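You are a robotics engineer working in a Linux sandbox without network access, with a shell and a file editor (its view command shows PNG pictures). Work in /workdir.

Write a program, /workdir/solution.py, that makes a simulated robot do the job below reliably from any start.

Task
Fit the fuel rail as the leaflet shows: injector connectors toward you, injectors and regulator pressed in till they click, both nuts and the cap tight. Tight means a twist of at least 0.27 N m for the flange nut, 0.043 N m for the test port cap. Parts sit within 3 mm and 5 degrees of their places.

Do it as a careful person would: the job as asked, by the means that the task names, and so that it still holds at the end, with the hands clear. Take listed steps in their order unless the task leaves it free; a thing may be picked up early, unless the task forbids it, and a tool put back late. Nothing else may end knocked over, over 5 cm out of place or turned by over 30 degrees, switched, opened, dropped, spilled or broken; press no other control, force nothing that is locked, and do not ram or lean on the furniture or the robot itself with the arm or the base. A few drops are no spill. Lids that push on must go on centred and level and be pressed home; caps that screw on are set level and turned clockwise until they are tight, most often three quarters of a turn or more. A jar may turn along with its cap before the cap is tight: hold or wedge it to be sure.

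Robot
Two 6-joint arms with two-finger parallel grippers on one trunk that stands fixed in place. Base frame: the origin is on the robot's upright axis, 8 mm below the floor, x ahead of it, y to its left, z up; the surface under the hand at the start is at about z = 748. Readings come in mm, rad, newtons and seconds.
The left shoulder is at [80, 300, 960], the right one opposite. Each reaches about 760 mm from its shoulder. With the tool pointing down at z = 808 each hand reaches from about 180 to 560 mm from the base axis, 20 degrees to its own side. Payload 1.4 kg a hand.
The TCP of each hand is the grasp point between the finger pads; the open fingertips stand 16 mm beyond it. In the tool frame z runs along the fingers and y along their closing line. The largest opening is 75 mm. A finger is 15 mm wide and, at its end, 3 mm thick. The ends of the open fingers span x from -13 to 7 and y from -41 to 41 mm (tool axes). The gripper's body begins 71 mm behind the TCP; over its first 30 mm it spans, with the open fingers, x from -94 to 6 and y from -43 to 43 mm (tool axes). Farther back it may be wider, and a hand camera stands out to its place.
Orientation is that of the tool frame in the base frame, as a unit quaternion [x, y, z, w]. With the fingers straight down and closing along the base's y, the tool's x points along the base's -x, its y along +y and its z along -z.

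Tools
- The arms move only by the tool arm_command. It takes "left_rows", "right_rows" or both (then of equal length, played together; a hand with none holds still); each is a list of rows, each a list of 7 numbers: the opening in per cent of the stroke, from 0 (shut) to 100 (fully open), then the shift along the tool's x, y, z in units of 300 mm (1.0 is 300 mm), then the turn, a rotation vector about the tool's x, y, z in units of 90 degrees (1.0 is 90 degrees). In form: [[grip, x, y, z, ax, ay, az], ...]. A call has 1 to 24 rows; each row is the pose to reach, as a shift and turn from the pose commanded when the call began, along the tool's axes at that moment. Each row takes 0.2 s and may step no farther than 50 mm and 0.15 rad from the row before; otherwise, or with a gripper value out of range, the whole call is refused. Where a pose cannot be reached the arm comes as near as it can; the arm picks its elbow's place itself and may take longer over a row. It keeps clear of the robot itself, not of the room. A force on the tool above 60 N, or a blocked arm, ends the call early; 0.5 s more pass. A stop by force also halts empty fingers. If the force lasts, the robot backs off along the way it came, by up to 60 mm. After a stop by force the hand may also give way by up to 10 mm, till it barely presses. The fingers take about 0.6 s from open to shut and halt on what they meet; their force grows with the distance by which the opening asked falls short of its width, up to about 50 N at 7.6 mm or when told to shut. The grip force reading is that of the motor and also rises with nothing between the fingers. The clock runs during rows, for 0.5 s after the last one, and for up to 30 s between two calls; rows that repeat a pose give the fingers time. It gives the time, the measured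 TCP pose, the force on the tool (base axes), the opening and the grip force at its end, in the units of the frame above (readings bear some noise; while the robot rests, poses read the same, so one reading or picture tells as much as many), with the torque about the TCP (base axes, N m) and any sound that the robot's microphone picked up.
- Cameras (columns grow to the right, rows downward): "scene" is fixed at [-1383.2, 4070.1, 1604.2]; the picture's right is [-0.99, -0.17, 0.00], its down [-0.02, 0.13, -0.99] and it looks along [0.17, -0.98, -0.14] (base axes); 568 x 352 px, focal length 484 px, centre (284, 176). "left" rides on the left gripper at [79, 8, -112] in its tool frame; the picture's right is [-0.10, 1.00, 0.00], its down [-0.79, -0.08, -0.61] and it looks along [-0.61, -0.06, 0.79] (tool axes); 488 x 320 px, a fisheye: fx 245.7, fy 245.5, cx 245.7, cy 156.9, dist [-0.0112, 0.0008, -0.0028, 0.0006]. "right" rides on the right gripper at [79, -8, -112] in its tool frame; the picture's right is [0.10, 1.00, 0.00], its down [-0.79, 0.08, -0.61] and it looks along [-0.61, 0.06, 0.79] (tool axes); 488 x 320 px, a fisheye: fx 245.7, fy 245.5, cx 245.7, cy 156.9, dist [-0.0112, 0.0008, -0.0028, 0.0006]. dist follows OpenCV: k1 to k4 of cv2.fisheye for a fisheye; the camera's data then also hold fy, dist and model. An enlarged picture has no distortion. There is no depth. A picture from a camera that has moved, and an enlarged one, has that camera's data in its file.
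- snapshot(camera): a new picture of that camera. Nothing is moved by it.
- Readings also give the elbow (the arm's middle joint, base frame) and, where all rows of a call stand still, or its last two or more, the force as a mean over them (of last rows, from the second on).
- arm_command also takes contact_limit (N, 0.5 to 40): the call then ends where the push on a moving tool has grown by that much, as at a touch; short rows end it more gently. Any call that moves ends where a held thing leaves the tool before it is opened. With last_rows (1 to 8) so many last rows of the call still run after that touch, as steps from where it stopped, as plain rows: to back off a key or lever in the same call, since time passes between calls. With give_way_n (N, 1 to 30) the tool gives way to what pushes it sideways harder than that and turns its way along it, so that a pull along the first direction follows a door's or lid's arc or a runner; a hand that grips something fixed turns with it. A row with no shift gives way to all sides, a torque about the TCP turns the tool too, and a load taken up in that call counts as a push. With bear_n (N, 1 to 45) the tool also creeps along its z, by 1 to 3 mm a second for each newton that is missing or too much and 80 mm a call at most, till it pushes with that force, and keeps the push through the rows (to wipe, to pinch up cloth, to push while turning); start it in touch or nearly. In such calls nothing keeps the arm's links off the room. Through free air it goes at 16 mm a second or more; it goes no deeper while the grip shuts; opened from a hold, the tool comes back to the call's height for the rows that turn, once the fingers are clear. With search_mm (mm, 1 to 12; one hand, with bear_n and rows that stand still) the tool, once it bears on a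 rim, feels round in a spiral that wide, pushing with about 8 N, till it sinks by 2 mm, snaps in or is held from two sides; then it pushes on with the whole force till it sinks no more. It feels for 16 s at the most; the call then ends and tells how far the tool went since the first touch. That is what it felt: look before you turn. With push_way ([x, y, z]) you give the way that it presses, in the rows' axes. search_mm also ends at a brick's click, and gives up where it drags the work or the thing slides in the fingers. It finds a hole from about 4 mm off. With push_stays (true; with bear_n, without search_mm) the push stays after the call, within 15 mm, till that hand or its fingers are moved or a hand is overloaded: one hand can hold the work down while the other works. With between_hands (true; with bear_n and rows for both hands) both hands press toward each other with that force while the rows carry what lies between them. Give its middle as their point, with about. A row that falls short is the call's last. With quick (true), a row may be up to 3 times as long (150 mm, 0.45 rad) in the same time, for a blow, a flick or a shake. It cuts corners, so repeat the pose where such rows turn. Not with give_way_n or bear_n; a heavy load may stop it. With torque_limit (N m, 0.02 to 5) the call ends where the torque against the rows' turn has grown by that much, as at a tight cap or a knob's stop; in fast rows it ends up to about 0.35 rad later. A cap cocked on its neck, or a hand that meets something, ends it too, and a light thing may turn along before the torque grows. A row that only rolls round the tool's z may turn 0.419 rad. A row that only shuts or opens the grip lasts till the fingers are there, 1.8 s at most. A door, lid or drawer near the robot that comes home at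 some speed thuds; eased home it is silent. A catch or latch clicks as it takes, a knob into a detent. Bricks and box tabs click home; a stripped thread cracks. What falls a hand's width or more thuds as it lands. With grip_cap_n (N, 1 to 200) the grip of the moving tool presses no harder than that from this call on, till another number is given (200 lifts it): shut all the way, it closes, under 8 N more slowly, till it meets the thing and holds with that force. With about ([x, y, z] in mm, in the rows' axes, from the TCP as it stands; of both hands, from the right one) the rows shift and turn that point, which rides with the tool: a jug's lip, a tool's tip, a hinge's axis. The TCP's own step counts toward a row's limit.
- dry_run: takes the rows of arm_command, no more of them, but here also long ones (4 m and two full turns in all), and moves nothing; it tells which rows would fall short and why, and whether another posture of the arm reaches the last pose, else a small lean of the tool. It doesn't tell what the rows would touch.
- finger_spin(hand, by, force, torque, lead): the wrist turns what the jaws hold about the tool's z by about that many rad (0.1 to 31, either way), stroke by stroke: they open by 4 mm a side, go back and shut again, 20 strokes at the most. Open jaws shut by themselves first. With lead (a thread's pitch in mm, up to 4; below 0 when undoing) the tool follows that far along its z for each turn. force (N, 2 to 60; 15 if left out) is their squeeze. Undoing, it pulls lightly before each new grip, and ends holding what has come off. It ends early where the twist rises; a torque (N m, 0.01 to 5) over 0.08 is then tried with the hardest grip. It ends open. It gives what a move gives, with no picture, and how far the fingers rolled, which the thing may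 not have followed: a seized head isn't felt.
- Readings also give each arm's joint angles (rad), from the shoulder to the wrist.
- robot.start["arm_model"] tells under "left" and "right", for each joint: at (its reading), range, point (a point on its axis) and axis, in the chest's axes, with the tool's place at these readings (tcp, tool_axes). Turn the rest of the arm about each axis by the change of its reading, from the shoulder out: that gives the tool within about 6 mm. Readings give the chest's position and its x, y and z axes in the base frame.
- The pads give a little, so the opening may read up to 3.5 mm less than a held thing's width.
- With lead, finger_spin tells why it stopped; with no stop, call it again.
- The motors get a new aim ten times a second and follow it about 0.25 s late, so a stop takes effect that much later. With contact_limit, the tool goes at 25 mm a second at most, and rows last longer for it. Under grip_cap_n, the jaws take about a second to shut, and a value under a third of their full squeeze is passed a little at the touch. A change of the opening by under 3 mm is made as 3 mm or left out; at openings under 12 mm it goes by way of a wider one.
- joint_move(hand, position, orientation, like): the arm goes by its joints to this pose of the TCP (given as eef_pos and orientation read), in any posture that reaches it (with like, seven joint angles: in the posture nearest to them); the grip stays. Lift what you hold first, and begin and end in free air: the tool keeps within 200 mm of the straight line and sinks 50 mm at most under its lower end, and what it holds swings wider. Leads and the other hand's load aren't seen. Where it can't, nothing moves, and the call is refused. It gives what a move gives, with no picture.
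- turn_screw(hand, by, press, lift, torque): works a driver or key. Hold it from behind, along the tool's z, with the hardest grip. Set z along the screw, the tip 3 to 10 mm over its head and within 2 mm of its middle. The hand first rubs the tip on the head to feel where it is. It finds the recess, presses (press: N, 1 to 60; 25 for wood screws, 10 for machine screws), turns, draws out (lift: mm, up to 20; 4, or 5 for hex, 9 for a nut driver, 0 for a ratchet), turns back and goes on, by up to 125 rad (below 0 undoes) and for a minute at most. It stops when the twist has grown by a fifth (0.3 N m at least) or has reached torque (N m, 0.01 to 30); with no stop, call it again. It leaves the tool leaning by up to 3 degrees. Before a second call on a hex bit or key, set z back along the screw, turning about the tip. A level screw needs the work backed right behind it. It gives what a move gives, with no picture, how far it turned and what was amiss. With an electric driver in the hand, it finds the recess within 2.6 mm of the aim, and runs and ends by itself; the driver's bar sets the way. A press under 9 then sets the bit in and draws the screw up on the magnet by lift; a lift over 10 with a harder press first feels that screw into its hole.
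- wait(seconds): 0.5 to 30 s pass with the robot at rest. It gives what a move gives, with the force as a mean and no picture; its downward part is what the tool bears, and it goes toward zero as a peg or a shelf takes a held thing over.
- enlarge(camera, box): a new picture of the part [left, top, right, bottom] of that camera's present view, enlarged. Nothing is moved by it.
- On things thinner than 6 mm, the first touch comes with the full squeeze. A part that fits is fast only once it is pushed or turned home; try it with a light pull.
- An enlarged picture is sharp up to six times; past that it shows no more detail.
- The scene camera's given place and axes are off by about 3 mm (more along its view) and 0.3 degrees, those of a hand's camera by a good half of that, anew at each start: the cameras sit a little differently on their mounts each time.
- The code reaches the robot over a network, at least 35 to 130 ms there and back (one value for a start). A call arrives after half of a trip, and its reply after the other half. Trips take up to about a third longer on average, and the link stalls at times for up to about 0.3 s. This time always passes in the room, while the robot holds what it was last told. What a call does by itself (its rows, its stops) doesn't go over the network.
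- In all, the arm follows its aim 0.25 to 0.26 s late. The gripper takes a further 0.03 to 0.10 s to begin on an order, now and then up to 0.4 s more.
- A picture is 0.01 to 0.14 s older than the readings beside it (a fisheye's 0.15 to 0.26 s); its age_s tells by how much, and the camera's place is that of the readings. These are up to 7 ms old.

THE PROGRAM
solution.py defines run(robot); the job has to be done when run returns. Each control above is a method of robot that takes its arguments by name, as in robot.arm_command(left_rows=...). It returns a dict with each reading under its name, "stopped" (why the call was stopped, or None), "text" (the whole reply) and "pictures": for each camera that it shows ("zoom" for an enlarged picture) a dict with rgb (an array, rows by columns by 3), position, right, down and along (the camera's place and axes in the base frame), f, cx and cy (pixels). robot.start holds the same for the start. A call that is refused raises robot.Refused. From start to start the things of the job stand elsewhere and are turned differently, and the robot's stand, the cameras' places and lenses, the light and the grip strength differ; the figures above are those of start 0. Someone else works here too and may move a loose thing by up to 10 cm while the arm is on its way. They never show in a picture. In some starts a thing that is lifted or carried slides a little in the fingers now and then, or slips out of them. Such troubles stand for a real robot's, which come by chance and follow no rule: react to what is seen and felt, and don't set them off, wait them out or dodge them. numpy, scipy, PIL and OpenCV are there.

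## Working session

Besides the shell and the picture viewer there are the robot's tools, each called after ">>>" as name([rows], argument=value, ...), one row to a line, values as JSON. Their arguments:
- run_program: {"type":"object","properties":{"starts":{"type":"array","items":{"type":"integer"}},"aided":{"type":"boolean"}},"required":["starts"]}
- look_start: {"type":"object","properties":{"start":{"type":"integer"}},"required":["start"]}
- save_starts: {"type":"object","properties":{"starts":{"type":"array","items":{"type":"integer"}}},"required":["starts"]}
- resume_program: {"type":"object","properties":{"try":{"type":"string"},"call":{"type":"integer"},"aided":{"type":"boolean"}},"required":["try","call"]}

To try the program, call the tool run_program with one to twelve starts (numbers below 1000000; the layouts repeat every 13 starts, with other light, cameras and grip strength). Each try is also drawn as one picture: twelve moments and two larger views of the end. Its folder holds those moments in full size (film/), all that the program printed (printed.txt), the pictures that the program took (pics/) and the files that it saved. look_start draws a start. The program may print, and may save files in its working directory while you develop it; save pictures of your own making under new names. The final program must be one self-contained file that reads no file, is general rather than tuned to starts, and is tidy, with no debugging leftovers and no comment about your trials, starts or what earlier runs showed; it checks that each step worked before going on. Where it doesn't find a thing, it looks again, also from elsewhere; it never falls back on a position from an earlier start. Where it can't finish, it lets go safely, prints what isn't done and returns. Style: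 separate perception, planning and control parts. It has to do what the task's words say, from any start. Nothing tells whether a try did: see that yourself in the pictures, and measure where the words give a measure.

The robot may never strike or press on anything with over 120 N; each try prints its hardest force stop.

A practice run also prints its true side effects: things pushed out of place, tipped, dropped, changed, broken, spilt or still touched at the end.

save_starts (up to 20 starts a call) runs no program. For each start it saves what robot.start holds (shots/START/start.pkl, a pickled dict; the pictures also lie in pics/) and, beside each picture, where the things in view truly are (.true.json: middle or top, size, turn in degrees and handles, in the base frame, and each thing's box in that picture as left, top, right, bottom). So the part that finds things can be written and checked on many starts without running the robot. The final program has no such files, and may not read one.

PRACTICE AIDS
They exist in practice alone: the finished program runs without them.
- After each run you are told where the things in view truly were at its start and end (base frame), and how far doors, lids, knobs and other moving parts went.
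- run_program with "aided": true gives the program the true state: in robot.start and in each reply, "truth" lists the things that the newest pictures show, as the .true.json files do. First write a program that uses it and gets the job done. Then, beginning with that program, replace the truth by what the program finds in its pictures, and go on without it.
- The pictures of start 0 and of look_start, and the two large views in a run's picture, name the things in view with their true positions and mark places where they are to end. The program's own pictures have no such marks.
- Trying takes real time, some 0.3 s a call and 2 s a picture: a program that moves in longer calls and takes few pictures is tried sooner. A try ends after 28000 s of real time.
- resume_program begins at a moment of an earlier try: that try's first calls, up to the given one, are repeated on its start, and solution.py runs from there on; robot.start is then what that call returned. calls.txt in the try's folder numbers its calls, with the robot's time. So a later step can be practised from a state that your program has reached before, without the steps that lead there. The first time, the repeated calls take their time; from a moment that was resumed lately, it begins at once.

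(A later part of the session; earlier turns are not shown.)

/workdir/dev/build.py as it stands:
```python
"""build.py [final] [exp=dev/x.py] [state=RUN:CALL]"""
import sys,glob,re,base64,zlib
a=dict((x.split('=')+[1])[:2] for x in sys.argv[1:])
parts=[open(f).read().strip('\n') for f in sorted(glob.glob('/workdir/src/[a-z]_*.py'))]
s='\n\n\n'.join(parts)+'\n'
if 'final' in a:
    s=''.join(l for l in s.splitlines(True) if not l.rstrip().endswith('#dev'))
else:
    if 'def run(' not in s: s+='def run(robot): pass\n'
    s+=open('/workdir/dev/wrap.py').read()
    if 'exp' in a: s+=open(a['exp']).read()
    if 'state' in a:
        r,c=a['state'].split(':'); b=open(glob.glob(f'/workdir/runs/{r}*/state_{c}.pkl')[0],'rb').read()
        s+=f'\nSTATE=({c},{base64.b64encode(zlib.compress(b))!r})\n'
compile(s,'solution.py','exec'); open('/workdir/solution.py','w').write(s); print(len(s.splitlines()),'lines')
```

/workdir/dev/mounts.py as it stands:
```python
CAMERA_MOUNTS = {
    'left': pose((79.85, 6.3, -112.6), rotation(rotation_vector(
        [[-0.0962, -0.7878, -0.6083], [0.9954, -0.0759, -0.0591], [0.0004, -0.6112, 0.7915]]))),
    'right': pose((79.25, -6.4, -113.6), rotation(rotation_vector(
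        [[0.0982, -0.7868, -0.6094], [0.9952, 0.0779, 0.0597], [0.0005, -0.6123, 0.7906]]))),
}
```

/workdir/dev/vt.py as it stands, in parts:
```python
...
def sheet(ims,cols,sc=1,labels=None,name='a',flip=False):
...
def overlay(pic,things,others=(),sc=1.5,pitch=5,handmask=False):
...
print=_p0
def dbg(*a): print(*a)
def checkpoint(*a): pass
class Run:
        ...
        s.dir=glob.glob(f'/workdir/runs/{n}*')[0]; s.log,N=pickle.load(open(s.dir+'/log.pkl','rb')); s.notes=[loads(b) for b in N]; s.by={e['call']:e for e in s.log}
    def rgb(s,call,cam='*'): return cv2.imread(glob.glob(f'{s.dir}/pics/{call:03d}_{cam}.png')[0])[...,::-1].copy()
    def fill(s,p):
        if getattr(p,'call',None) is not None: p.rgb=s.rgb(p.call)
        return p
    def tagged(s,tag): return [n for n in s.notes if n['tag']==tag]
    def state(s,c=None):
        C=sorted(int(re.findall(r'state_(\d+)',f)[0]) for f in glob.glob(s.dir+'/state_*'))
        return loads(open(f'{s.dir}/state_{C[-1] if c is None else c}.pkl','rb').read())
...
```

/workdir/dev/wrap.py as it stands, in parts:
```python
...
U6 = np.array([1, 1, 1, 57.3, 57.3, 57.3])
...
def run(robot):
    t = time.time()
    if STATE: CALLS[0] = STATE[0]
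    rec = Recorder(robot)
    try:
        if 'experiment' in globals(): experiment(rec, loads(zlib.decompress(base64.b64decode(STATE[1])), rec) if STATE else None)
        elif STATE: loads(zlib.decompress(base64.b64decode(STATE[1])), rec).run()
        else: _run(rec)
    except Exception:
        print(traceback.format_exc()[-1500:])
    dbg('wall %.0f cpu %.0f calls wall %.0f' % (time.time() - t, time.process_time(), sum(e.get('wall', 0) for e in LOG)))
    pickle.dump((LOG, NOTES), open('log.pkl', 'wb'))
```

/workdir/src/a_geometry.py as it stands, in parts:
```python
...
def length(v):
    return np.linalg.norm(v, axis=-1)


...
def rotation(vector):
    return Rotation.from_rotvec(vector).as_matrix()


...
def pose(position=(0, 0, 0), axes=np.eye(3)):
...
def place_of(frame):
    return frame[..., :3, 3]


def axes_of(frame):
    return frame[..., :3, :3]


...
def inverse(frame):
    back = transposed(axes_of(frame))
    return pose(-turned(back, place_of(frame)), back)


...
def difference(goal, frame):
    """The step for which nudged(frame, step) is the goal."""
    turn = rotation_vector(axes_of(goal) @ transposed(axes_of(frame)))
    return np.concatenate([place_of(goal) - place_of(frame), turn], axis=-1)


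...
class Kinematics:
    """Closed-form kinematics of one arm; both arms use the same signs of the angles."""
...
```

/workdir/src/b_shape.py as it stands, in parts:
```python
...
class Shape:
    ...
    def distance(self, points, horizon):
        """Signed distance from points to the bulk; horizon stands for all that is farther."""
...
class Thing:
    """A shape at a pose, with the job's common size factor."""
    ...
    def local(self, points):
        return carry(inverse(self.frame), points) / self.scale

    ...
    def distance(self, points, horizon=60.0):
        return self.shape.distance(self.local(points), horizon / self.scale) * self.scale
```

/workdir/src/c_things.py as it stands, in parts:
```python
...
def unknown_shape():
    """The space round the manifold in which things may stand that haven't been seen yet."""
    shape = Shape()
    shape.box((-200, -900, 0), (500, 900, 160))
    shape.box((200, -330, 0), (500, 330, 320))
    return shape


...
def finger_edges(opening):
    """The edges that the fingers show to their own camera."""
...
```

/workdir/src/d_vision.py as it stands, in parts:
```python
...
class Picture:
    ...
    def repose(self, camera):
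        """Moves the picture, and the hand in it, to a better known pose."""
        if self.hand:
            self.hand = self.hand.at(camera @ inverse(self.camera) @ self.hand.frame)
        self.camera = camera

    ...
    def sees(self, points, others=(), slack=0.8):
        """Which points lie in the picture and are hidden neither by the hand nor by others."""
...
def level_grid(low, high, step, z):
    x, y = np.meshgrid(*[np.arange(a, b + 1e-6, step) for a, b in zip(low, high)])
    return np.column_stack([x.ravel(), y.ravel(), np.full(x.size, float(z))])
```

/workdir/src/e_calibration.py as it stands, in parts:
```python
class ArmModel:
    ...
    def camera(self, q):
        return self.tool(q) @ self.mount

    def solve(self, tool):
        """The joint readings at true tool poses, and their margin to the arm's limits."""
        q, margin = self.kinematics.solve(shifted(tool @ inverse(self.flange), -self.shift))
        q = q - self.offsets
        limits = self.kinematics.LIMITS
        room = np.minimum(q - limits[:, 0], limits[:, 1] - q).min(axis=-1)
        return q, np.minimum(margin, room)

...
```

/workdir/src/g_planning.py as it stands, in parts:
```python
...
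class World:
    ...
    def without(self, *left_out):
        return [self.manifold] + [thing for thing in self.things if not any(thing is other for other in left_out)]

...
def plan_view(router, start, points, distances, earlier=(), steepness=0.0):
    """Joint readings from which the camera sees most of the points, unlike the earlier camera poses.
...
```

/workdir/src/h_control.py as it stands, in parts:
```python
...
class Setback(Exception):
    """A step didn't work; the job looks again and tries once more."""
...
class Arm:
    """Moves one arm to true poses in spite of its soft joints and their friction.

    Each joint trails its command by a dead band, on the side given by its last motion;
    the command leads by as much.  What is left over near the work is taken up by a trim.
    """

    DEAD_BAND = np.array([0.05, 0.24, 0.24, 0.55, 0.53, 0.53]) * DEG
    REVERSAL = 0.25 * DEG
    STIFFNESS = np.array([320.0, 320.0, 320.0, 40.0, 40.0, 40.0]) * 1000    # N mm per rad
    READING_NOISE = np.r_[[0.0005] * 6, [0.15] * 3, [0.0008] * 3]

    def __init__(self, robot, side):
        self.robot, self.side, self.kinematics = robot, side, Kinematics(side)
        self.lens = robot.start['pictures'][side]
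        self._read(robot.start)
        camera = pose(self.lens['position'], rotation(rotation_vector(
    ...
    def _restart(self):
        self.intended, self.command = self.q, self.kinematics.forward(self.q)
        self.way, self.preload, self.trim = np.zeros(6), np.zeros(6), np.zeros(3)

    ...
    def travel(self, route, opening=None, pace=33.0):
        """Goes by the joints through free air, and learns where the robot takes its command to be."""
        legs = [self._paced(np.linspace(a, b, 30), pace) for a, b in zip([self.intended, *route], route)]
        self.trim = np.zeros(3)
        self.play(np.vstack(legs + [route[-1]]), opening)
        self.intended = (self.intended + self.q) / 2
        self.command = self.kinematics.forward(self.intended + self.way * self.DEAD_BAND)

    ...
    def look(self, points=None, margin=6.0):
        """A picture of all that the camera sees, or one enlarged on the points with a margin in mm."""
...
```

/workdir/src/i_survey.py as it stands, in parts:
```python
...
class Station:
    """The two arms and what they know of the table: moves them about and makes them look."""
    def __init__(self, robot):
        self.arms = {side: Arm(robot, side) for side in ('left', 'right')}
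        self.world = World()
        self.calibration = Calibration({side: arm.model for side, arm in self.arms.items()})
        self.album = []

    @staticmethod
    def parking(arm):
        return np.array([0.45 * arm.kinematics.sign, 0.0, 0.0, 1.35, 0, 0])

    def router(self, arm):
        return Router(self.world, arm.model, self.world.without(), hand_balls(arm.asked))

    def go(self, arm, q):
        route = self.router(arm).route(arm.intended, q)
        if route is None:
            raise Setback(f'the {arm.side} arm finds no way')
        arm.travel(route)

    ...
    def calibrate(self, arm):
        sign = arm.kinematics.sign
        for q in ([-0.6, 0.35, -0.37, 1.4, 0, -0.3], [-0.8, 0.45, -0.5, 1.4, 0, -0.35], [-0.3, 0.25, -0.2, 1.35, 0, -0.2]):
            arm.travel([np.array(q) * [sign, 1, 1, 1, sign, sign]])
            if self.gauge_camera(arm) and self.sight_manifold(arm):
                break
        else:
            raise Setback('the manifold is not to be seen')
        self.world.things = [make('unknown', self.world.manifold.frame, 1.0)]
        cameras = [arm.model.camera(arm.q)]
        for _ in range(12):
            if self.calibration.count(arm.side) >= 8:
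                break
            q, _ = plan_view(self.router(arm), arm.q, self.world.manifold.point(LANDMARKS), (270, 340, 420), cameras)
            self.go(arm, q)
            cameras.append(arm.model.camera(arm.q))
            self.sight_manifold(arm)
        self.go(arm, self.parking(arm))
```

```bash
cd /workdir && sed -i 's/REVERSAL = 0.25 \* DEG/REVERSAL = 0.12 * DEG/' src/h_control.py && cat >> src/i_survey.py <<'E'

    def pictures(self):
        for arm, q, picture in self.album:
            picture.repose(arm.model.camera(q))
        return [picture for _, _, picture in self.album]

    def unseen(self, points, pictures, within=470.0):
        """The points that none of the pictures shows from near enough."""
        things = [thing for thing in self.world.without() if thing.kind != 'unknown']
        for picture in pictures:
            points = points[~(picture.sees(points, things) & (length(points - picture.eye) < within))]
        return points

    def view(self, points, distances, earlier=(), steepness=0.0):
        """Takes the better placed arm to where its camera sees the points, and returns that arm."""
        options = []
        for arm in self.arms.values():
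            found = plan_view(self.router(arm), arm.intended, points, distances, earlier, steepness)
            if found:
                options.append((found[1] + 0.4 * (arm is self.active), arm, found[0]))
        if not options:
            raise Setback('there is no view of that place')
        _, arm, q = max(options, key=lambda option: option[0])
        self.go(arm, q)
        return arm

    def sweep_table(self):
        """Pictures of one unseen patch of the table after the other, the nearest to the manifold first."""
        manifold = self.world.manifold
        points = level_grid((270, -640), (820, 640), 25, self.world.table + 16)
        reach = np.min([length(points - arm.kinematics.base) for arm in self.arms.values()], axis=0)
        points = points[(reach < 800) & (manifold.distance(points) > 9) & (manifold.local(points)[:, 0] < 230)]
        points = self.unseen(points, self.pictures())
        while len(points):
            crowd = (length(points[:, None] - points) < 130).sum(axis=1)
            seed = points[np.argmax(crowd - length(points - manifold.middle) / 25)]
            patch = length(points - seed) < 130
            try:
                arm = self.view(points[patch][::patch.sum() // 20 + 1], (260, 330, 400), steepness=0.5)
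                self.album.append((arm, arm.q, arm.look()))
                yield self.album[-1][2]
            except Setback:
                pass
            left = self.unseen(points, self.pictures()[-1:])
            dbg('patch', seed, patch.sum(), len(points), len(left))  #dev
            points = left if len(left) < len(points) - 2 else points[~patch]
E
python3 - <<'E'
s=open('/workdir/src/i_survey.py').read()
s=s.replace("        self.album = []\n","        self.album, self.active = [], None\n")
s=s.replace('''    def go(self, arm, q):
        route''','''    def park(self):
        if self.active:
            self.go(self.active, self.parking(self.active))
            self.active = None

    def go(self, arm, q):
        if arm is not self.active:
            self.park()
        self.active = arm
        route''')
s=s.replace("        self.go(arm, self.parking(arm))\n\n","        self.park()\n\n")
open('/workdir/src/i_survey.py','w').write(s)
E
cat > dev/x1.py <<'E'

def experiment(robot, job):
    S = Station(robot)
    for arm in S.arms.values(): arm.travel([S.parking(arm)])
    for arm in S.arms.values():
        S.calibrate(arm); checkpoint(S, 'calibrated ' + arm.side)
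    M = S.world.manifold; dbg('manifold', M.place, M.scale)
    for k, p in enumerate(S.sweep_table()):
        if k > 11: break
    checkpoint(S, 'end')
E
cat > dev/fake.py <<'E'
class Fake:
    """kinematic stand-in: perfect tracking, black pictures"""
    Refused=RuntimeError
    def __init__(s,arms):
        s.cmd={k:a.command for k,a in arms.items()}; s.width={k:a.width for k,a in arms.items()}; s.lens={k:a.lens for k,a in arms.items()}; s.rows=0; s.calls=0
        for a in arms.values(): a.robot=s; a.DEAD_BAND=np.zeros(6)
    def reply(s):
        r=dict(stopped=None,text='')
        for k,T in s.cmd.items():
            kin=Kinematics(k); q=kin.solve(T)[0]; sg=kin.sign
            r.update({k+'_eef_pos':place_of(T),k+'_orientation':Rotation.from_matrix(axes_of(T)).as_quat(),k+'_width':s.width[k],k+'_force':np.zeros(3),k+'_wrist_torque':np.zeros(3),k+'_joint angles':[-sg*q[0],q[1],0,q[2]+np.pi/2,q[3],sg*q[4]+np.pi/2,-sg*q[5]]})
        return r
    def arm_command(s,**kw):
        for k in s.cmd:
            if k+'_rows' in kw:
                r=np.array(kw[k+'_rows']); P=s.cmd[k]@pose(r[:,1:4]*300,rotation(r[:,4:]*np.pi/2)); d=difference(P,np.concatenate([[s.cmd[k]],P[:-1]]))
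                assert length(d[:,:3]).max()<50 and length(d[:,3:]).max()<.15,d
                s.cmd[k]=P[-1]; s.width[k]=r[-1,0]*.75; s.rows+=len(r); s.calls+=1
        return s.reply()
    def snapshot(s,camera): return dict(pictures={camera:s.lens[camera]})
    def enlarge(s,camera,box): return dict(pictures={'zoom':s.lens[camera]})
E
python3 - <<'E'
exec(open('/workdir/dev/vt.py').read()); exec(open('/workdir/dev/fake.py').read())
S=Run('014').state(67); S.active=None
for a in S.arms.values(): a._restart()
F=Fake(S.arms); t=time.time()
for p in S.sweep_table(): print(S.active.side,p.eye,F.rows,time.time()-t)
E
```

```text
left [ 468.52  423.19 1070.47] 26 0.06419181823730469
patch [520.   510.   753.25] 89 451 292
right [ 397.3  -558.58 1137.76] 75 0.11100172996520996
patch [ 520.   -515.    753.25] 88 292 133
left [ 528.08  268.4  1106.43] 120 0.1531670093536377
patch [695.   335.   753.25] 37 133 91
right [ 536.89 -299.37 1137.76] 165 0.2015531063079834
patch [ 645.   -340.    753.25] 31 91 54
left [195.44 533.75 982.82] 198 0.2473440170288086
patch [320.   535.   753.25] 39 54 12
right [ 280.96 -447.31 1070.47] 220 0.3052511215209961
patch [ 395.   -390.    753.25] 10 12 2
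right [ 482.46   36.61 1059.67] 248 0.3991525173187256
patch [720.   135.   753.25] 1 2 1
left [ 487.88  635.   1059.67] 294 0.43222570419311523
patch [745.   635.   753.25] 1 1 0
```

```bash
cd /workdir && python3 dev/build.py exp=dev/x1.py
```

```text
1622 lines
```

>>> run_program(starts=[0,1,2,3], aided=true)

```text
start 0: the program ran to its end; ended at 14 s after 10 calls; force stops 0; side effects: none; picture: runs/019_start0/film.png
truly, at the start (base frame, mm): injector seal middle [384.0, 270.0, 783.0], turned -88.0 degrees; injector seal middle [448.0, 273.0, 783.0], turned -88.0 degrees; injector seal middle [512.0, 275.0, 783.0], turned -88.0 degrees; injector seal middle [576.0, 277.0, 783.0], turned -88.0 degrees; fuel rail middle [411.0, -49.0, 773.0], turned -85.0 degrees; rail spacer middle [414.0, -302.0, 783.0], turned -87.0 degrees; rail spacer middle [478.0, -300.0, 783.0], turned -87.0 degrees; green injector middle [504.0, 381.0, 759.0], turned 49.0 degrees; green injector middle [665.0, 383.0, 759.0], turned 112.0 degrees; green injector middle [682.0, 211.0, 759.0], turned -63.0 degrees; flange nut middle [417.0, -371.0, 774.0], turned -87.0 degrees; flange nut middle [481.0, -368.0, 774.0], turned -87.0 degrees; pressure regulator middle [384.0, -466.0, 768.0], turned 94.0 degrees; test port cap middle [550.0, -365.0, 778.0], turned -87.0 degrees; injector block middle [482.0, 236.0, 763.0], turned -88.0 degrees; rail parts block middle [511.0, -332.0, 763.0], turned -87.0 degrees
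truly, at the end (base frame, mm): injector seal middle [384.0, 270.0, 783.0], turned -88.0 degrees; injector seal middle [448.0, 273.0, 783.0], turned -88.0 degrees; injector seal middle [512.0, 275.0, 783.0], turned -88.0 degrees; injector seal middle [576.0, 277.0, 783.0], turned -88.0 degrees; fuel rail middle [411.0, -49.0, 773.0], turned -85.0 degrees; rail spacer middle [414.0, -302.0, 783.0], turned -87.0 degrees; rail spacer middle [478.0, -300.0, 783.0], turned -87.0 degrees; green injector middle [504.0, 381.0, 759.0], turned 49.0 degrees; green injector middle [663.0, 49.0, 768.0], turned -10.0 degrees; green injector middle [665.0, 383.0, 759.0], turned 112.0 degrees; green injector middle [682.0, 211.0, 759.0], turned -63.0 degrees; flange nut middle [417.0, -371.0, 774.0], turned -87.0 degrees; flange nut middle [481.0, -368.0, 774.0], turned -87.0 degrees; pressure regulator middle [384.0, -466.0, 768.0], turned 94.0 degrees; test port cap middle [550.0, -365.0, 778.0], turned -87.0 degrees; nut driver middle [555.0, -497.0, 826.0], turned -66.0 degrees
Traceback (most recent call last):
  File "solution.py", line 1606, in run
    if 'experiment' in globals(): experiment(rec, loads(zlib.decompress(base64.b64decode(STATE[1])), rec) if STATE else None)
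                                  ~~~~~~~~~~^^^^^^^^^^^^^^^^^^^^^^^^^^^^^^^^^^^^^^^^^^^^^^^^^^^^^^^^^^^^^^^^^^^^^^^^^^^^^^^^^
  File "solution.py", line 1618, in experiment
    S.calibrate(arm); checkpoint(S, 'calibrated ' + arm.side)
    ~~~~~~~~~~~^^^^^
  File "solution.py", line 1479, in calibrate
    if self.gauge_camera(arm) and self.sight_manifold(arm):
                                  ~~~~~~~~~~~~~~~~~~~^^^^^
  File "solution.py", line 1472, in sight_manifold
    note('sight', side=arm.side, q=arm.q, way=arm.way, lag=arm.command - arm.q, pictures=pictures, found=found, sighting=self.calibration.sightings[-1])  #dev
                                                           ~~~~~~~~~~~~^~~~~~~
ValueError: operands could not be broadcast together with shapes (4,4) (6,)

start 1: the program ran to its end; ended at 20 s after 17 calls; force stops 0; side effects: none; picture: runs/019_start1/film.png
truly, at the start (base frame, mm): injector seal middle [285.0, 106.0, 771.0], turned -85.0 degrees; injector seal middle [347.0, 111.0, 771.0], turned -85.0 degrees; injector seal middle [408.0, 117.0, 771.0], turned -85.0 degrees; injector seal middle [469.0, 122.0, 771.0], turned -85.0 degrees; fuel rail middle [313.0, -208.0, 762.0], turned -79.0 degrees; rail spacer middle [261.0, -496.0, 772.0], turned -88.0 degrees; rail spacer middle [322.0, -494.0, 772.0], turned -88.0 degrees; green injector middle [448.0, -65.0, 757.0], turned 136.0 degrees; green injector middle [249.0, 158.0, 749.0], turned -58.0 degrees; green injector middle [554.0, -199.0, 754.0], turned 13.0 degrees; green injector middle [524.0, 130.0, 749.0], turned 170.0 degrees; flange nut middle [263.0, -562.0, 763.0], turned -88.0 degrees; flange nut middle [325.0, -560.0, 763.0], turned -88.0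 degrees; pressure regulator middle [570.0, -439.0, 757.0], turned -41.0 degrees; test port cap middle [391.0, -557.0, 767.0], turned -88.0 degrees; injector block middle [380.0, 78.0, 752.0], turned -85.0 degrees
truly, at the end (base frame, mm): injector seal middle [285.0, 106.0, 771.0], turned -85.0 degrees; injector seal middle [347.0, 111.0, 771.0], turned -85.0 degrees; injector seal middle [408.0, 117.0, 771.0], turned -85.0 degrees; injector seal middle [469.0, 122.0, 771.0], turned -85.0 degrees; fuel rail middle [313.0, -208.0, 762.0], turned -79.0 degrees; rail spacer middle [261.0, -496.0, 772.0], turned -88.0 degrees; rail spacer middle [322.0, -494.0, 772.0], turned -88.0 degrees; green injector middle [448.0, -65.0, 757.0], turned 136.0 degrees; green injector middle [249.0, 158.0, 749.0], turned -58.0 degrees; green injector middle [554.0, -199.0, 754.0], turned 13.0 degrees; green injector middle [524.0, 130.0, 749.0], turned 170.0 degrees; flange nut middle [263.0, -562.0, 763.0], turned -88.0 degrees; flange nut middle [325.0, -560.0, 763.0], turned -88.0 degrees; pressure regulator middle [570.0, -439.0, 757.0], turned -41.0 degrees; test port cap middle [391.0, -557.0, 767.0], turned -88.0 degrees; injector block middle [380.0, 78.0, 752.0], turned -85.0 degrees
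Traceback (most recent call last):
  File "solution.py", line 1606, in run
    if 'experiment' in globals(): experiment(rec, loads(zlib.decompress(base64.b64decode(STATE[1])), rec) if STATE else None)
                                  ~~~~~~~~~~^^^^^^^^^^^^^^^^^^^^^^^^^^^^^^^^^^^^^^^^^^^^^^^^^^^^^^^^^^^^^^^^^^^^^^^^^^^^^^^^^
  File "solution.py", line 1618, in experiment
    S.calibrate(arm); checkpoint(S, 'calibrated ' + arm.side)
    ~~~~~~~~~~~^^^^^
  File "solution.py", line 1479, in calibrate
    if self.gauge_camera(arm) and self.sight_manifold(arm):
                                  ~~~~~~~~~~~~~~~~~~~^^^^^
  File "solution.py", line 1472, in sight_manifold
    note('sight', side=arm.side, q=arm.q, way=arm.way, lag=arm.command - arm.q, pictures=pictures, found=found, sighting=self.calibration.sightings[-1])  #dev
                                                           ~~~~~~~~~~~~^~~~~~~
ValueError: operands could not be broadcast together with shapes (4,4) (6,)

start 2: the program ran to its end; ended at 15 s after 10 calls; force stops 0; side effects: none; picture: runs/019_start2/film.png
truly, at the start (base frame, mm): injector seal middle [534.0, 359.0, 763.0], turned -77.0 degrees; injector seal middle [589.0, 372.0, 763.0], turned -77.0 degrees; injector seal middle [643.0, 384.0, 763.0], turned -77.0 degrees; injector seal middle [698.0, 396.0, 763.0], turned -77.0 degrees; fuel rail middle [373.0, 100.0, 755.0], turned -91.0 degrees; rail spacer middle [360.0, -251.0, 764.0], turned -93.0 degrees; rail spacer middle [416.0, -254.0, 764.0], turned -93.0 degrees; green injector middle [461.0, 378.0, 743.0], turned 166.0 degrees; green injector middle [578.0, 91.0, 775.0], turned 177.0 degrees; flange nut middle [357.0, -311.0, 756.0], turned -93.0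 degrees; flange nut middle [413.0, -314.0, 756.0], turned -93.0 degrees; pressure regulator middle [495.0, -159.0, 758.0], turned 164.0 degrees; test port cap middle [473.0, -317.0, 760.0], turned -93.0 degrees; rail parts block middle [442.0, -286.0, 747.0], turned -93.0 degrees; nut driver middle [417.0, -436.0, 802.0], turned -93.0 degrees
truly, at the end (base frame, mm): injector seal middle [534.0, 359.0, 763.0], turned -77.0 degrees; injector seal middle [589.0, 372.0, 763.0], turned -77.0 degrees; injector seal middle [643.0, 384.0, 763.0], turned -77.0 degrees; injector seal middle [698.0, 396.0, 763.0], turned -77.0 degrees; fuel rail middle [373.0, 100.0, 755.0], turned -91.0 degrees; rail spacer middle [360.0, -251.0, 764.0], turned -93.0 degrees; rail spacer middle [416.0, -254.0, 764.0], turned -93.0 degrees; green injector middle [461.0, 378.0, 743.0], turned 166.0 degrees; green injector middle [578.0, 91.0, 775.0], turned 177.0 degrees; green injector middle [576.0, 193.0, 746.0], turned 133.0 degrees; green injector middle [638.0, -39.0, 746.0], turned 3.0 degrees; flange nut middle [357.0, -311.0, 756.0], turned -93.0 degrees; flange nut middle [413.0, -314.0, 756.0], turned -93.0 degrees; pressure regulator middle [495.0, -159.0, 758.0], turned 164.0 degrees; test port cap middle [473.0, -317.0, 760.0], turned -93.0 degrees; nut driver middle [417.0, -436.0, 802.0], turned -93.0 degrees
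Traceback (most recent call last):
  File "solution.py", line 1606, in run
    if 'experiment' in globals(): experiment(rec, loads(zlib.decompress(base64.b64decode(STATE[1])), rec) if STATE else None)
                                  ~~~~~~~~~~^^^^^^^^^^^^^^^^^^^^^^^^^^^^^^^^^^^^^^^^^^^^^^^^^^^^^^^^^^^^^^^^^^^^^^^^^^^^^^^^^
  File "solution.py", line 1618, in experiment
    S.calibrate(arm); checkpoint(S, 'calibrated ' + arm.side)
    ~~~~~~~~~~~^^^^^
  File "solution.py", line 1479, in calibrate
    if self.gauge_camera(arm) and self.sight_manifold(arm):
                                  ~~~~~~~~~~~~~~~~~~~^^^^^
  File "solution.py", line 1472, in sight_manifold
    note('sight', side=arm.side, q=arm.q, way=arm.way, lag=arm.command - arm.q, pictures=pictures, found=found, sighting=self.calibration.sightings[-1])  #dev
                                                           ~~~~~~~~~~~~^~~~~~~
ValueError: operands could not be broadcast together with shapes (4,4) (6,)

start 3: the program ran to its end; ended at 15 s after 10 calls; force stops 0; side effects: none; picture: runs/019_start3/film.png
truly, at the start (base frame, mm): injector seal middle [431.0, 234.0, 763.0], turned -67.0 degrees; injector seal middle [486.0, 257.0, 763.0], turned -67.0 degrees; injector seal middle [541.0, 281.0, 763.0], turned -67.0 degrees; injector seal middle [596.0, 304.0, 763.0], turned -67.0 degrees; fuel rail middle [395.0, -80.0, 754.0], turned -95.0 degrees; rail spacer middle [345.0, -320.0, 764.0], turned -91.0 degrees; rail spacer middle [404.0, -322.0, 764.0], turned -91.0 degrees; green injector middle [570.0, 87.0, 750.0], turned -110.0 degrees; green injector middle [667.0, 280.0, 741.0], turned -154.0 degrees; green injector middle [288.0, 256.0, 741.0], turned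 179.0 degrees; green injector middle [512.0, 333.0, 741.0], turned -10.0 degrees; flange nut middle [343.0, -384.0, 755.0], turned -91.0 degrees; flange nut middle [403.0, -385.0, 755.0], turned -91.0 degrees; pressure regulator middle [469.0, -327.0, 767.0], turned -91.0 degrees; test port cap middle [468.0, -387.0, 759.0], turned -91.0 degrees; rail parts block middle [433.0, -354.0, 745.0], turned -91.0 degrees
truly, at the end (base frame, mm): injector seal middle [431.0, 234.0, 763.0], turned -67.0 degrees; injector seal middle [486.0, 257.0, 763.0], turned -67.0 degrees; injector seal middle [541.0, 281.0, 763.0], turned -67.0 degrees; injector seal middle [596.0, 304.0, 763.0], turned -67.0 degrees; fuel rail middle [395.0, -80.0, 754.0], turned -95.0 degrees; rail spacer middle [345.0, -320.0, 764.0], turned -91.0 degrees; rail spacer middle [404.0, -322.0, 764.0], turned -91.0 degrees; green injector middle [570.0, 87.0, 750.0], turned -110.0 degrees; green injector middle [667.0, 280.0, 741.0], turned -154.0 degrees; green injector middle [288.0, 256.0, 741.0], turned 179.0 degrees; green injector middle [512.0, 333.0, 741.0], turned -10.0 degrees; flange nut middle [343.0, -384.0, 755.0], turned -91.0 degrees; flange nut middle [403.0, -385.0, 755.0], turned -91.0 degrees; pressure regulator middle [469.0, -327.0, 767.0], turned -91.0 degrees; test port cap middle [468.0, -387.0, 759.0], turned -91.0 degrees; nut driver middle [465.0, -521.0, 804.0], turned -88.0 degrees
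Traceback (most recent call last):
  File "solution.py", line 1606, in run
    if 'experiment' in globals(): experiment(rec, loads(zlib.decompress(base64.b64decode(STATE[1])), rec) if STATE else None)
                                  ~~~~~~~~~~^^^^^^^^^^^^^^^^^^^^^^^^^^^^^^^^^^^^^^^^^^^^^^^^^^^^^^^^^^^^^^^^^^^^^^^^^^^^^^^^^
  File "solution.py", line 1618, in experiment
    S.calibrate(arm); checkpoint(S, 'calibrated ' + arm.side)
    ~~~~~~~~~~~^^^^^
  File "solution.py", line 1479, in calibrate
    if self.gauge_camera(arm) and self.sight_manifold(arm):
                                  ~~~~~~~~~~~~~~~~~~~^^^^^
  File "solution.py", line 1472, in sight_manifold
    note('sight', side=arm.side, q=arm.q, way=arm.way, lag=arm.command - arm.q, pictures=pictures, found=found, sighting=self.calibration.sightings[-1])  #dev
                                                           ~~~~~~~~~~~~^~~~~~~
ValueError: operands could not be broadcast together with shapes (4,4) (6,)
```

```bash
cd /workdir; ls runs | tail -5; for d in runs/019*; do grep -v "^\[[0-9]*\] patch" $d/dbg.txt | cut -c1-170 | grep -v "sight.*True" ; done
```

```text
018_start2
019_start0
019_start1
019_start2
019_start3
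[10] Traceback (most recent call last):
  File "solution.py", line 1606, in run
    if 'experiment' in globals(): experiment(rec, loads(zlib.decompress(base64.b64decode(STATE[1])), rec) if STATE else None)
                                  ~~~~~~~~~~^^^^^^^^^^^^^^^^^^^^^^^^^^^^^^^^^^^^^^^^^^^^^^^^^^^^^^^^^^^^^^^^^^^^^^^^^^^^^^^^^
  File "solution.py", line 1618, in experiment
    S.calibrate(arm); checkpoint(S, 'calibrated ' + arm.side)
    ~~~~~~~~~~~^^^^^
  File "solution.py", line 1479, in calibrate
    if self.gauge_camera(arm) and self.sight_manifold(arm):
                                  ~~~~~~~~~~~~~~~~~~~^^^^^
  File "solution.py", line 1472, in sight_manifold
    note('sight', side=arm.side, q=arm.q, way=arm.way, lag=arm.command - arm.q, pictures=pictures, found=found, sighting=self.calibration.sightings[-1])  #dev
                                                           ~~~~~~~~~~~~^~~~~~~
ValueError: operands could not be broadcast together with shapes (4,4) (6,) 

[10] wall 14 cpu 5 calls wall 9
[17] Traceback (most recent call last):
  File "solution.py", line 1606, in run
    if 'experiment' in globals(): experiment(rec, loads(zlib.decompress(base64.b64decode(STATE[1])), rec) if STATE else None)
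                                  ~~~~~~~~~~^^^^^^^^^^^^^^^^^^^^^^^^^^^^^^^^^^^^^^^^^^^^^^^^^^^^^^^^^^^^^^^^^^^^^^^^^^^^^^^^^
  File "solution.py", line 1618, in experiment
    S.calibrate(arm); checkpoint(S, 'calibrated ' + arm.side)
    ~~~~~~~~~~~^^^^^
  File "solution.py", line 1479, in calibrate
    if self.gauge_camera(arm) and self.sight_manifold(arm):
                                  ~~~~~~~~~~~~~~~~~~~^^^^^
  File "solution.py", line 1472, in sight_manifold
    note('sight', side=arm.side, q=arm.q, way=arm.way, lag=arm.command - arm.q, pictures=pictures, found=found, sighting=self.calibration.sightings[-1])  #dev
                                                           ~~~~~~~~~~~~^~~~~~~
ValueError: operands could not be broadcast together with shapes (4,4) (6,) 

[17] wall 18 cpu 5 calls wall 14
[10] Traceback (most recent call last):
  File "solution.py", line 1606, in run
    if 'experiment' in globals(): experiment(rec, loads(zlib.decompress(base64.b64decode(STATE[1])), rec) if STATE else None)
                                  ~~~~~~~~~~^^^^^^^^^^^^^^^^^^^^^^^^^^^^^^^^^^^^^^^^^^^^^^^^^^^^^^^^^^^^^^^^^^^^^^^^^^^^^^^^^
  File "solution.py", line 1618, in experiment
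    S.calibrate(arm); checkpoint(S, 'calibrated ' + arm.side)
    ~~~~~~~~~~~^^^^^
  File "solution.py", line 1479, in calibrate
    if self.gauge_camera(arm) and self.sight_manifold(arm):
                                  ~~~~~~~~~~~~~~~~~~~^^^^^
  File "solution.py", line 1472, in sight_manifold
    note('sight', side=arm.side, q=arm.q, way=arm.way, lag=arm.command - arm.q, pictures=pictures, found=found, sighting=self.calibration.sightings[-1])  #dev
                                                           ~~~~~~~~~~~~^~~~~~~
ValueError: operands could not be broadcast together with shapes (4,4) (6,) 

[10] wall 14 cpu 5 calls wall 9
[10] Traceback (most recent call last):
  File "solution.py", line 1606, in run
    if 'experiment' in globals(): experiment(rec, loads(zlib.decompress(base64.b64decode(STATE[1])), rec) if STATE else None)
                                  ~~~~~~~~~~^^^^^^^^^^^^^^^^^^^^^^^^^^^^^^^^^^^^^^^^^^^^^^^^^^^^^^^^^^^^^^^^^^^^^^^^^^^^^^^^^
  File "solution.py", line 1618, in experiment
    S.calibrate(arm); checkpoint(S, 'calibrated ' + arm.side)
    ~~~~~~~~~~~^^^^^
  File "solution.py", line 1479, in calibrate
    if self.gauge_camera(arm) and self.sight_manifold(arm):
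                                  ~~~~~~~~~~~~~~~~~~~^^^^^
  File "solution.py", line 1472, in sight_manifold
    note('sight', side=arm.side, q=arm.q, way=arm.way, lag=arm.command - arm.q, pictures=pictures, found=found, sighting=self.calibration.sightings[-1])  #dev
                                                           ~~~~~~~~~~~~^~~~~~~
ValueError: operands could not be broadcast together with shapes (4,4) (6,) 

[10] wall 15 cpu 5 calls wall 10
```

```bash
cd /workdir && sed -i 's/lag=arm.command - arm.q, /lag=arm.kinematics.solve(arm.command)[0] - arm.q, /; s/sighting=self.calibration.sightings\[-1\])/sighting=self.calibration.sightings[-1:])/; s/level_grid((270, -640)/level_grid((235, -640)/' src/i_survey.py && sed -i 's/shape.box((-200, -900, 0)/shape.box((-260, -900, 0)/' src/c_things.py && sed -i "s/        print(traceback.format_exc()\[-1500:\])/        dbg(traceback.format_exc()[-2500:]); _print('CRASH', traceback.format_exc().splitlines()[-1][:150])/" dev/wrap.py && python3 - <<'E'
exec(open('/workdir/dev/vt.py').read())
ims=[]
for n in range(4):
    R=Run(f'019_start{n}')
    for m in R.tagged('mount'):
        print(n,m['match'],difference(m['mount'],CAMERA_MOUNTS[m['side']])*U6)
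        if n==1:
          for p,w in m['views']:
            R.fill(p); ims.append(overlay(p,[Thing('f',finger_edges(w),p.camera@inverse(m['mount']))],sc=1))
sheet(ims,3)
E
```

```text
0 0.5708465292698831 [ 3.34  0.01 -1.67  0.1  -0.2  -0.31]
1 0.1787424945063061 [ 3.34 -0.03 -5.44 -0.03 -0.17 -0.12]Traceback (most recent call last):
  File "<stdin>", line 9, in <module>
  File "<string>", line 41, in fill
  File "<string>", line 39, in rgb
IndexError: list index out of range
```

View /workdir/pics/a.png

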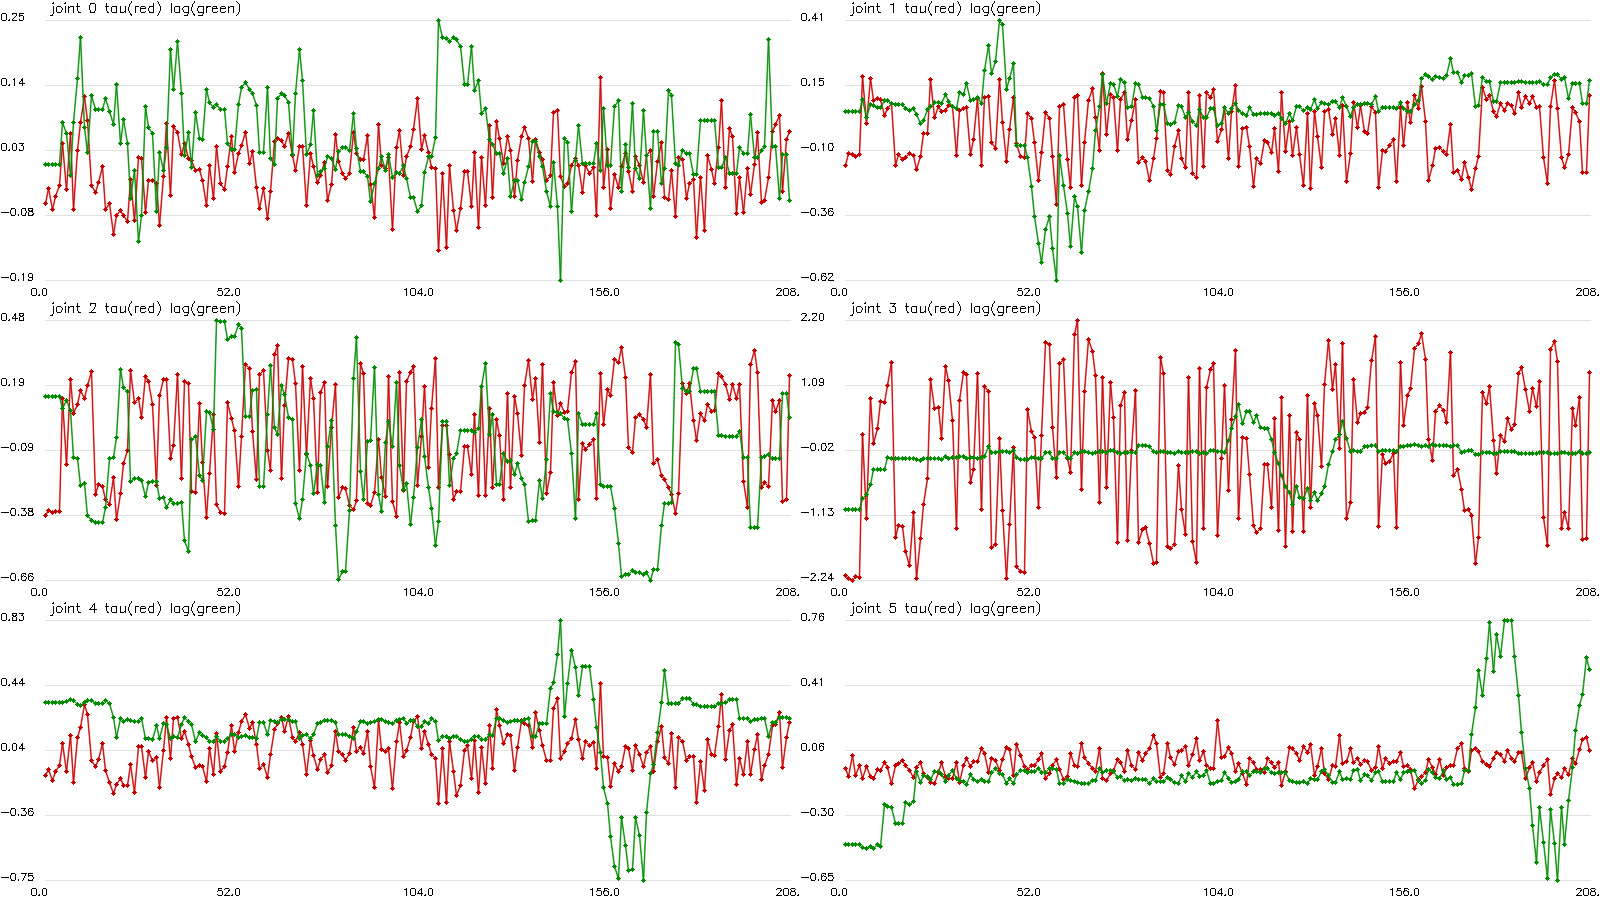

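```bash
cd /workdir && ls runs/019_start1/pics runs/019_start1 | tr '\n' ' '; cat runs/019_start1/calls.txt | tr '\n' ';'; ls runs/014_start2/pics | grep png | tr '\n' ' '
```

```text
runs/019_start1: calls.txt dbg.txt film film.png log.pkl pics printed.txt solution.py  runs/019_start1/pics: 000_left.json 000_left.png 000_right.json 000_right.png 000_scene.json 000_scene.png 007_zoom.json 007_zoom.png 009_zoom.json 009_zoom.png 011_zoom.json 011_zoom.png 015_zoom.json 015_zoom.png 017_zoom.json 017_zoom.png 019_zoom.json 019_zoom.png 020_left.json 020_left.png 1 2.6 s arm_command;2 5.1 s arm_command;3 8.7 s arm_command;4 10.2 s arm_command;5 10.3 s enlarge;6 11.6 s arm_command;7 11.7 s enlarge;8 13.0 s arm_command;9 13.1 s enlarge;10 15.2 s arm_command;11 16.7 s arm_command;12 16.7 s enlarge;13 18.1 s arm_command;14 18.1 s enlarge;15 19.5 s arm_command;16 19.6 s enlarge;17 19.8 s snapshot;000_left.png 000_right.png 000_scene.png 007_zoom.png 009_zoom.png 011_zoom.png 012_left.png 015_left.png 016_zoom.png 020_left.png 021_zoom.png 025_left.png 026_zoom.png 029_left.png 030_zoom.png 033_left.png 034_zoom.png 036_left.png 037_zoom.png 040_left.png 041_zoom.png 046_zoom.png 048_zoom.png 050_zoom.png 051_right.png 054_right.png 055_zoom.png 057_right.png 058_zoom.png 062_right.png 063_zoom.png 067_right.png 068_zoom.png 071_right.png 072_zoom.png 076_right.png 077_zoom.png 079_right.png 080_zoom.png 087_left.png 097_left.png 107_right.png 117_right.png 
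```

```bash
cd /workdir && python3 - <<'E'
s=open('dev/vt.py').read()
s=s.replace("""    def rgb(s,call,cam='*'): return cv2.imread(glob.glob(f'{s.dir}/pics/{call:03d}_{cam}.png')[0])[...,::-1].copy()
""","""    def rgb(s,call):
        F=sorted(glob.glob(s.dir+'/pics/*.png'),key=lambda f:int(os.path.basename(f).split('_')[0])); C=[e['call'] for e in s.log if e['name'] in('snapshot','enlarge')]
        return cv2.imread(F[C.index(call)-len(C)])[...,::-1].copy()
""")
open('dev/vt.py','w').write(s)
E
python3 - <<'E'
exec(open('/workdir/dev/vt.py').read())
ims=[]
for n in range(4):
    R=Run(f'019_start{n}')
    for m in R.tagged('mount'):
        print(n,m['match'],difference(m['mount'],CAMERA_MOUNTS[m['side']])*U6,[w for p,w in m['views']])
        if n==1:
          for p,w in m['views']:
            R.fill(p); ims.append(overlay(p,[Thing('f',finger_edges(w),p.camera@inverse(m['mount']))],sc=1))
sheet(ims,3)
E
```

```text
0 0.5708465292698831 [ 3.34  0.01 -1.67  0.1  -0.2  -0.31] [14.0, 39.9, 74.9]
1 0.1787424945063061 [ 3.34 -0.03 -5.44 -0.03 -0.17 -0.12] [14.5, 40.3, 75.1]
1 0.5378417250138005 [ 0.5  -1.67 -1.61 -0.13 -0.22 -0.05] [13.9, 40.0, 74.8]
2 0.8005526869287992 [-1.7   1.35  2.53 -0.06  0.23  0.11] [13.9, 39.8, 74.8]
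3 0.7681425749396377 [-2.74  1.9   2.26 -0.16  0.1   0.14] [14.1, 40.0, 74.9]
```

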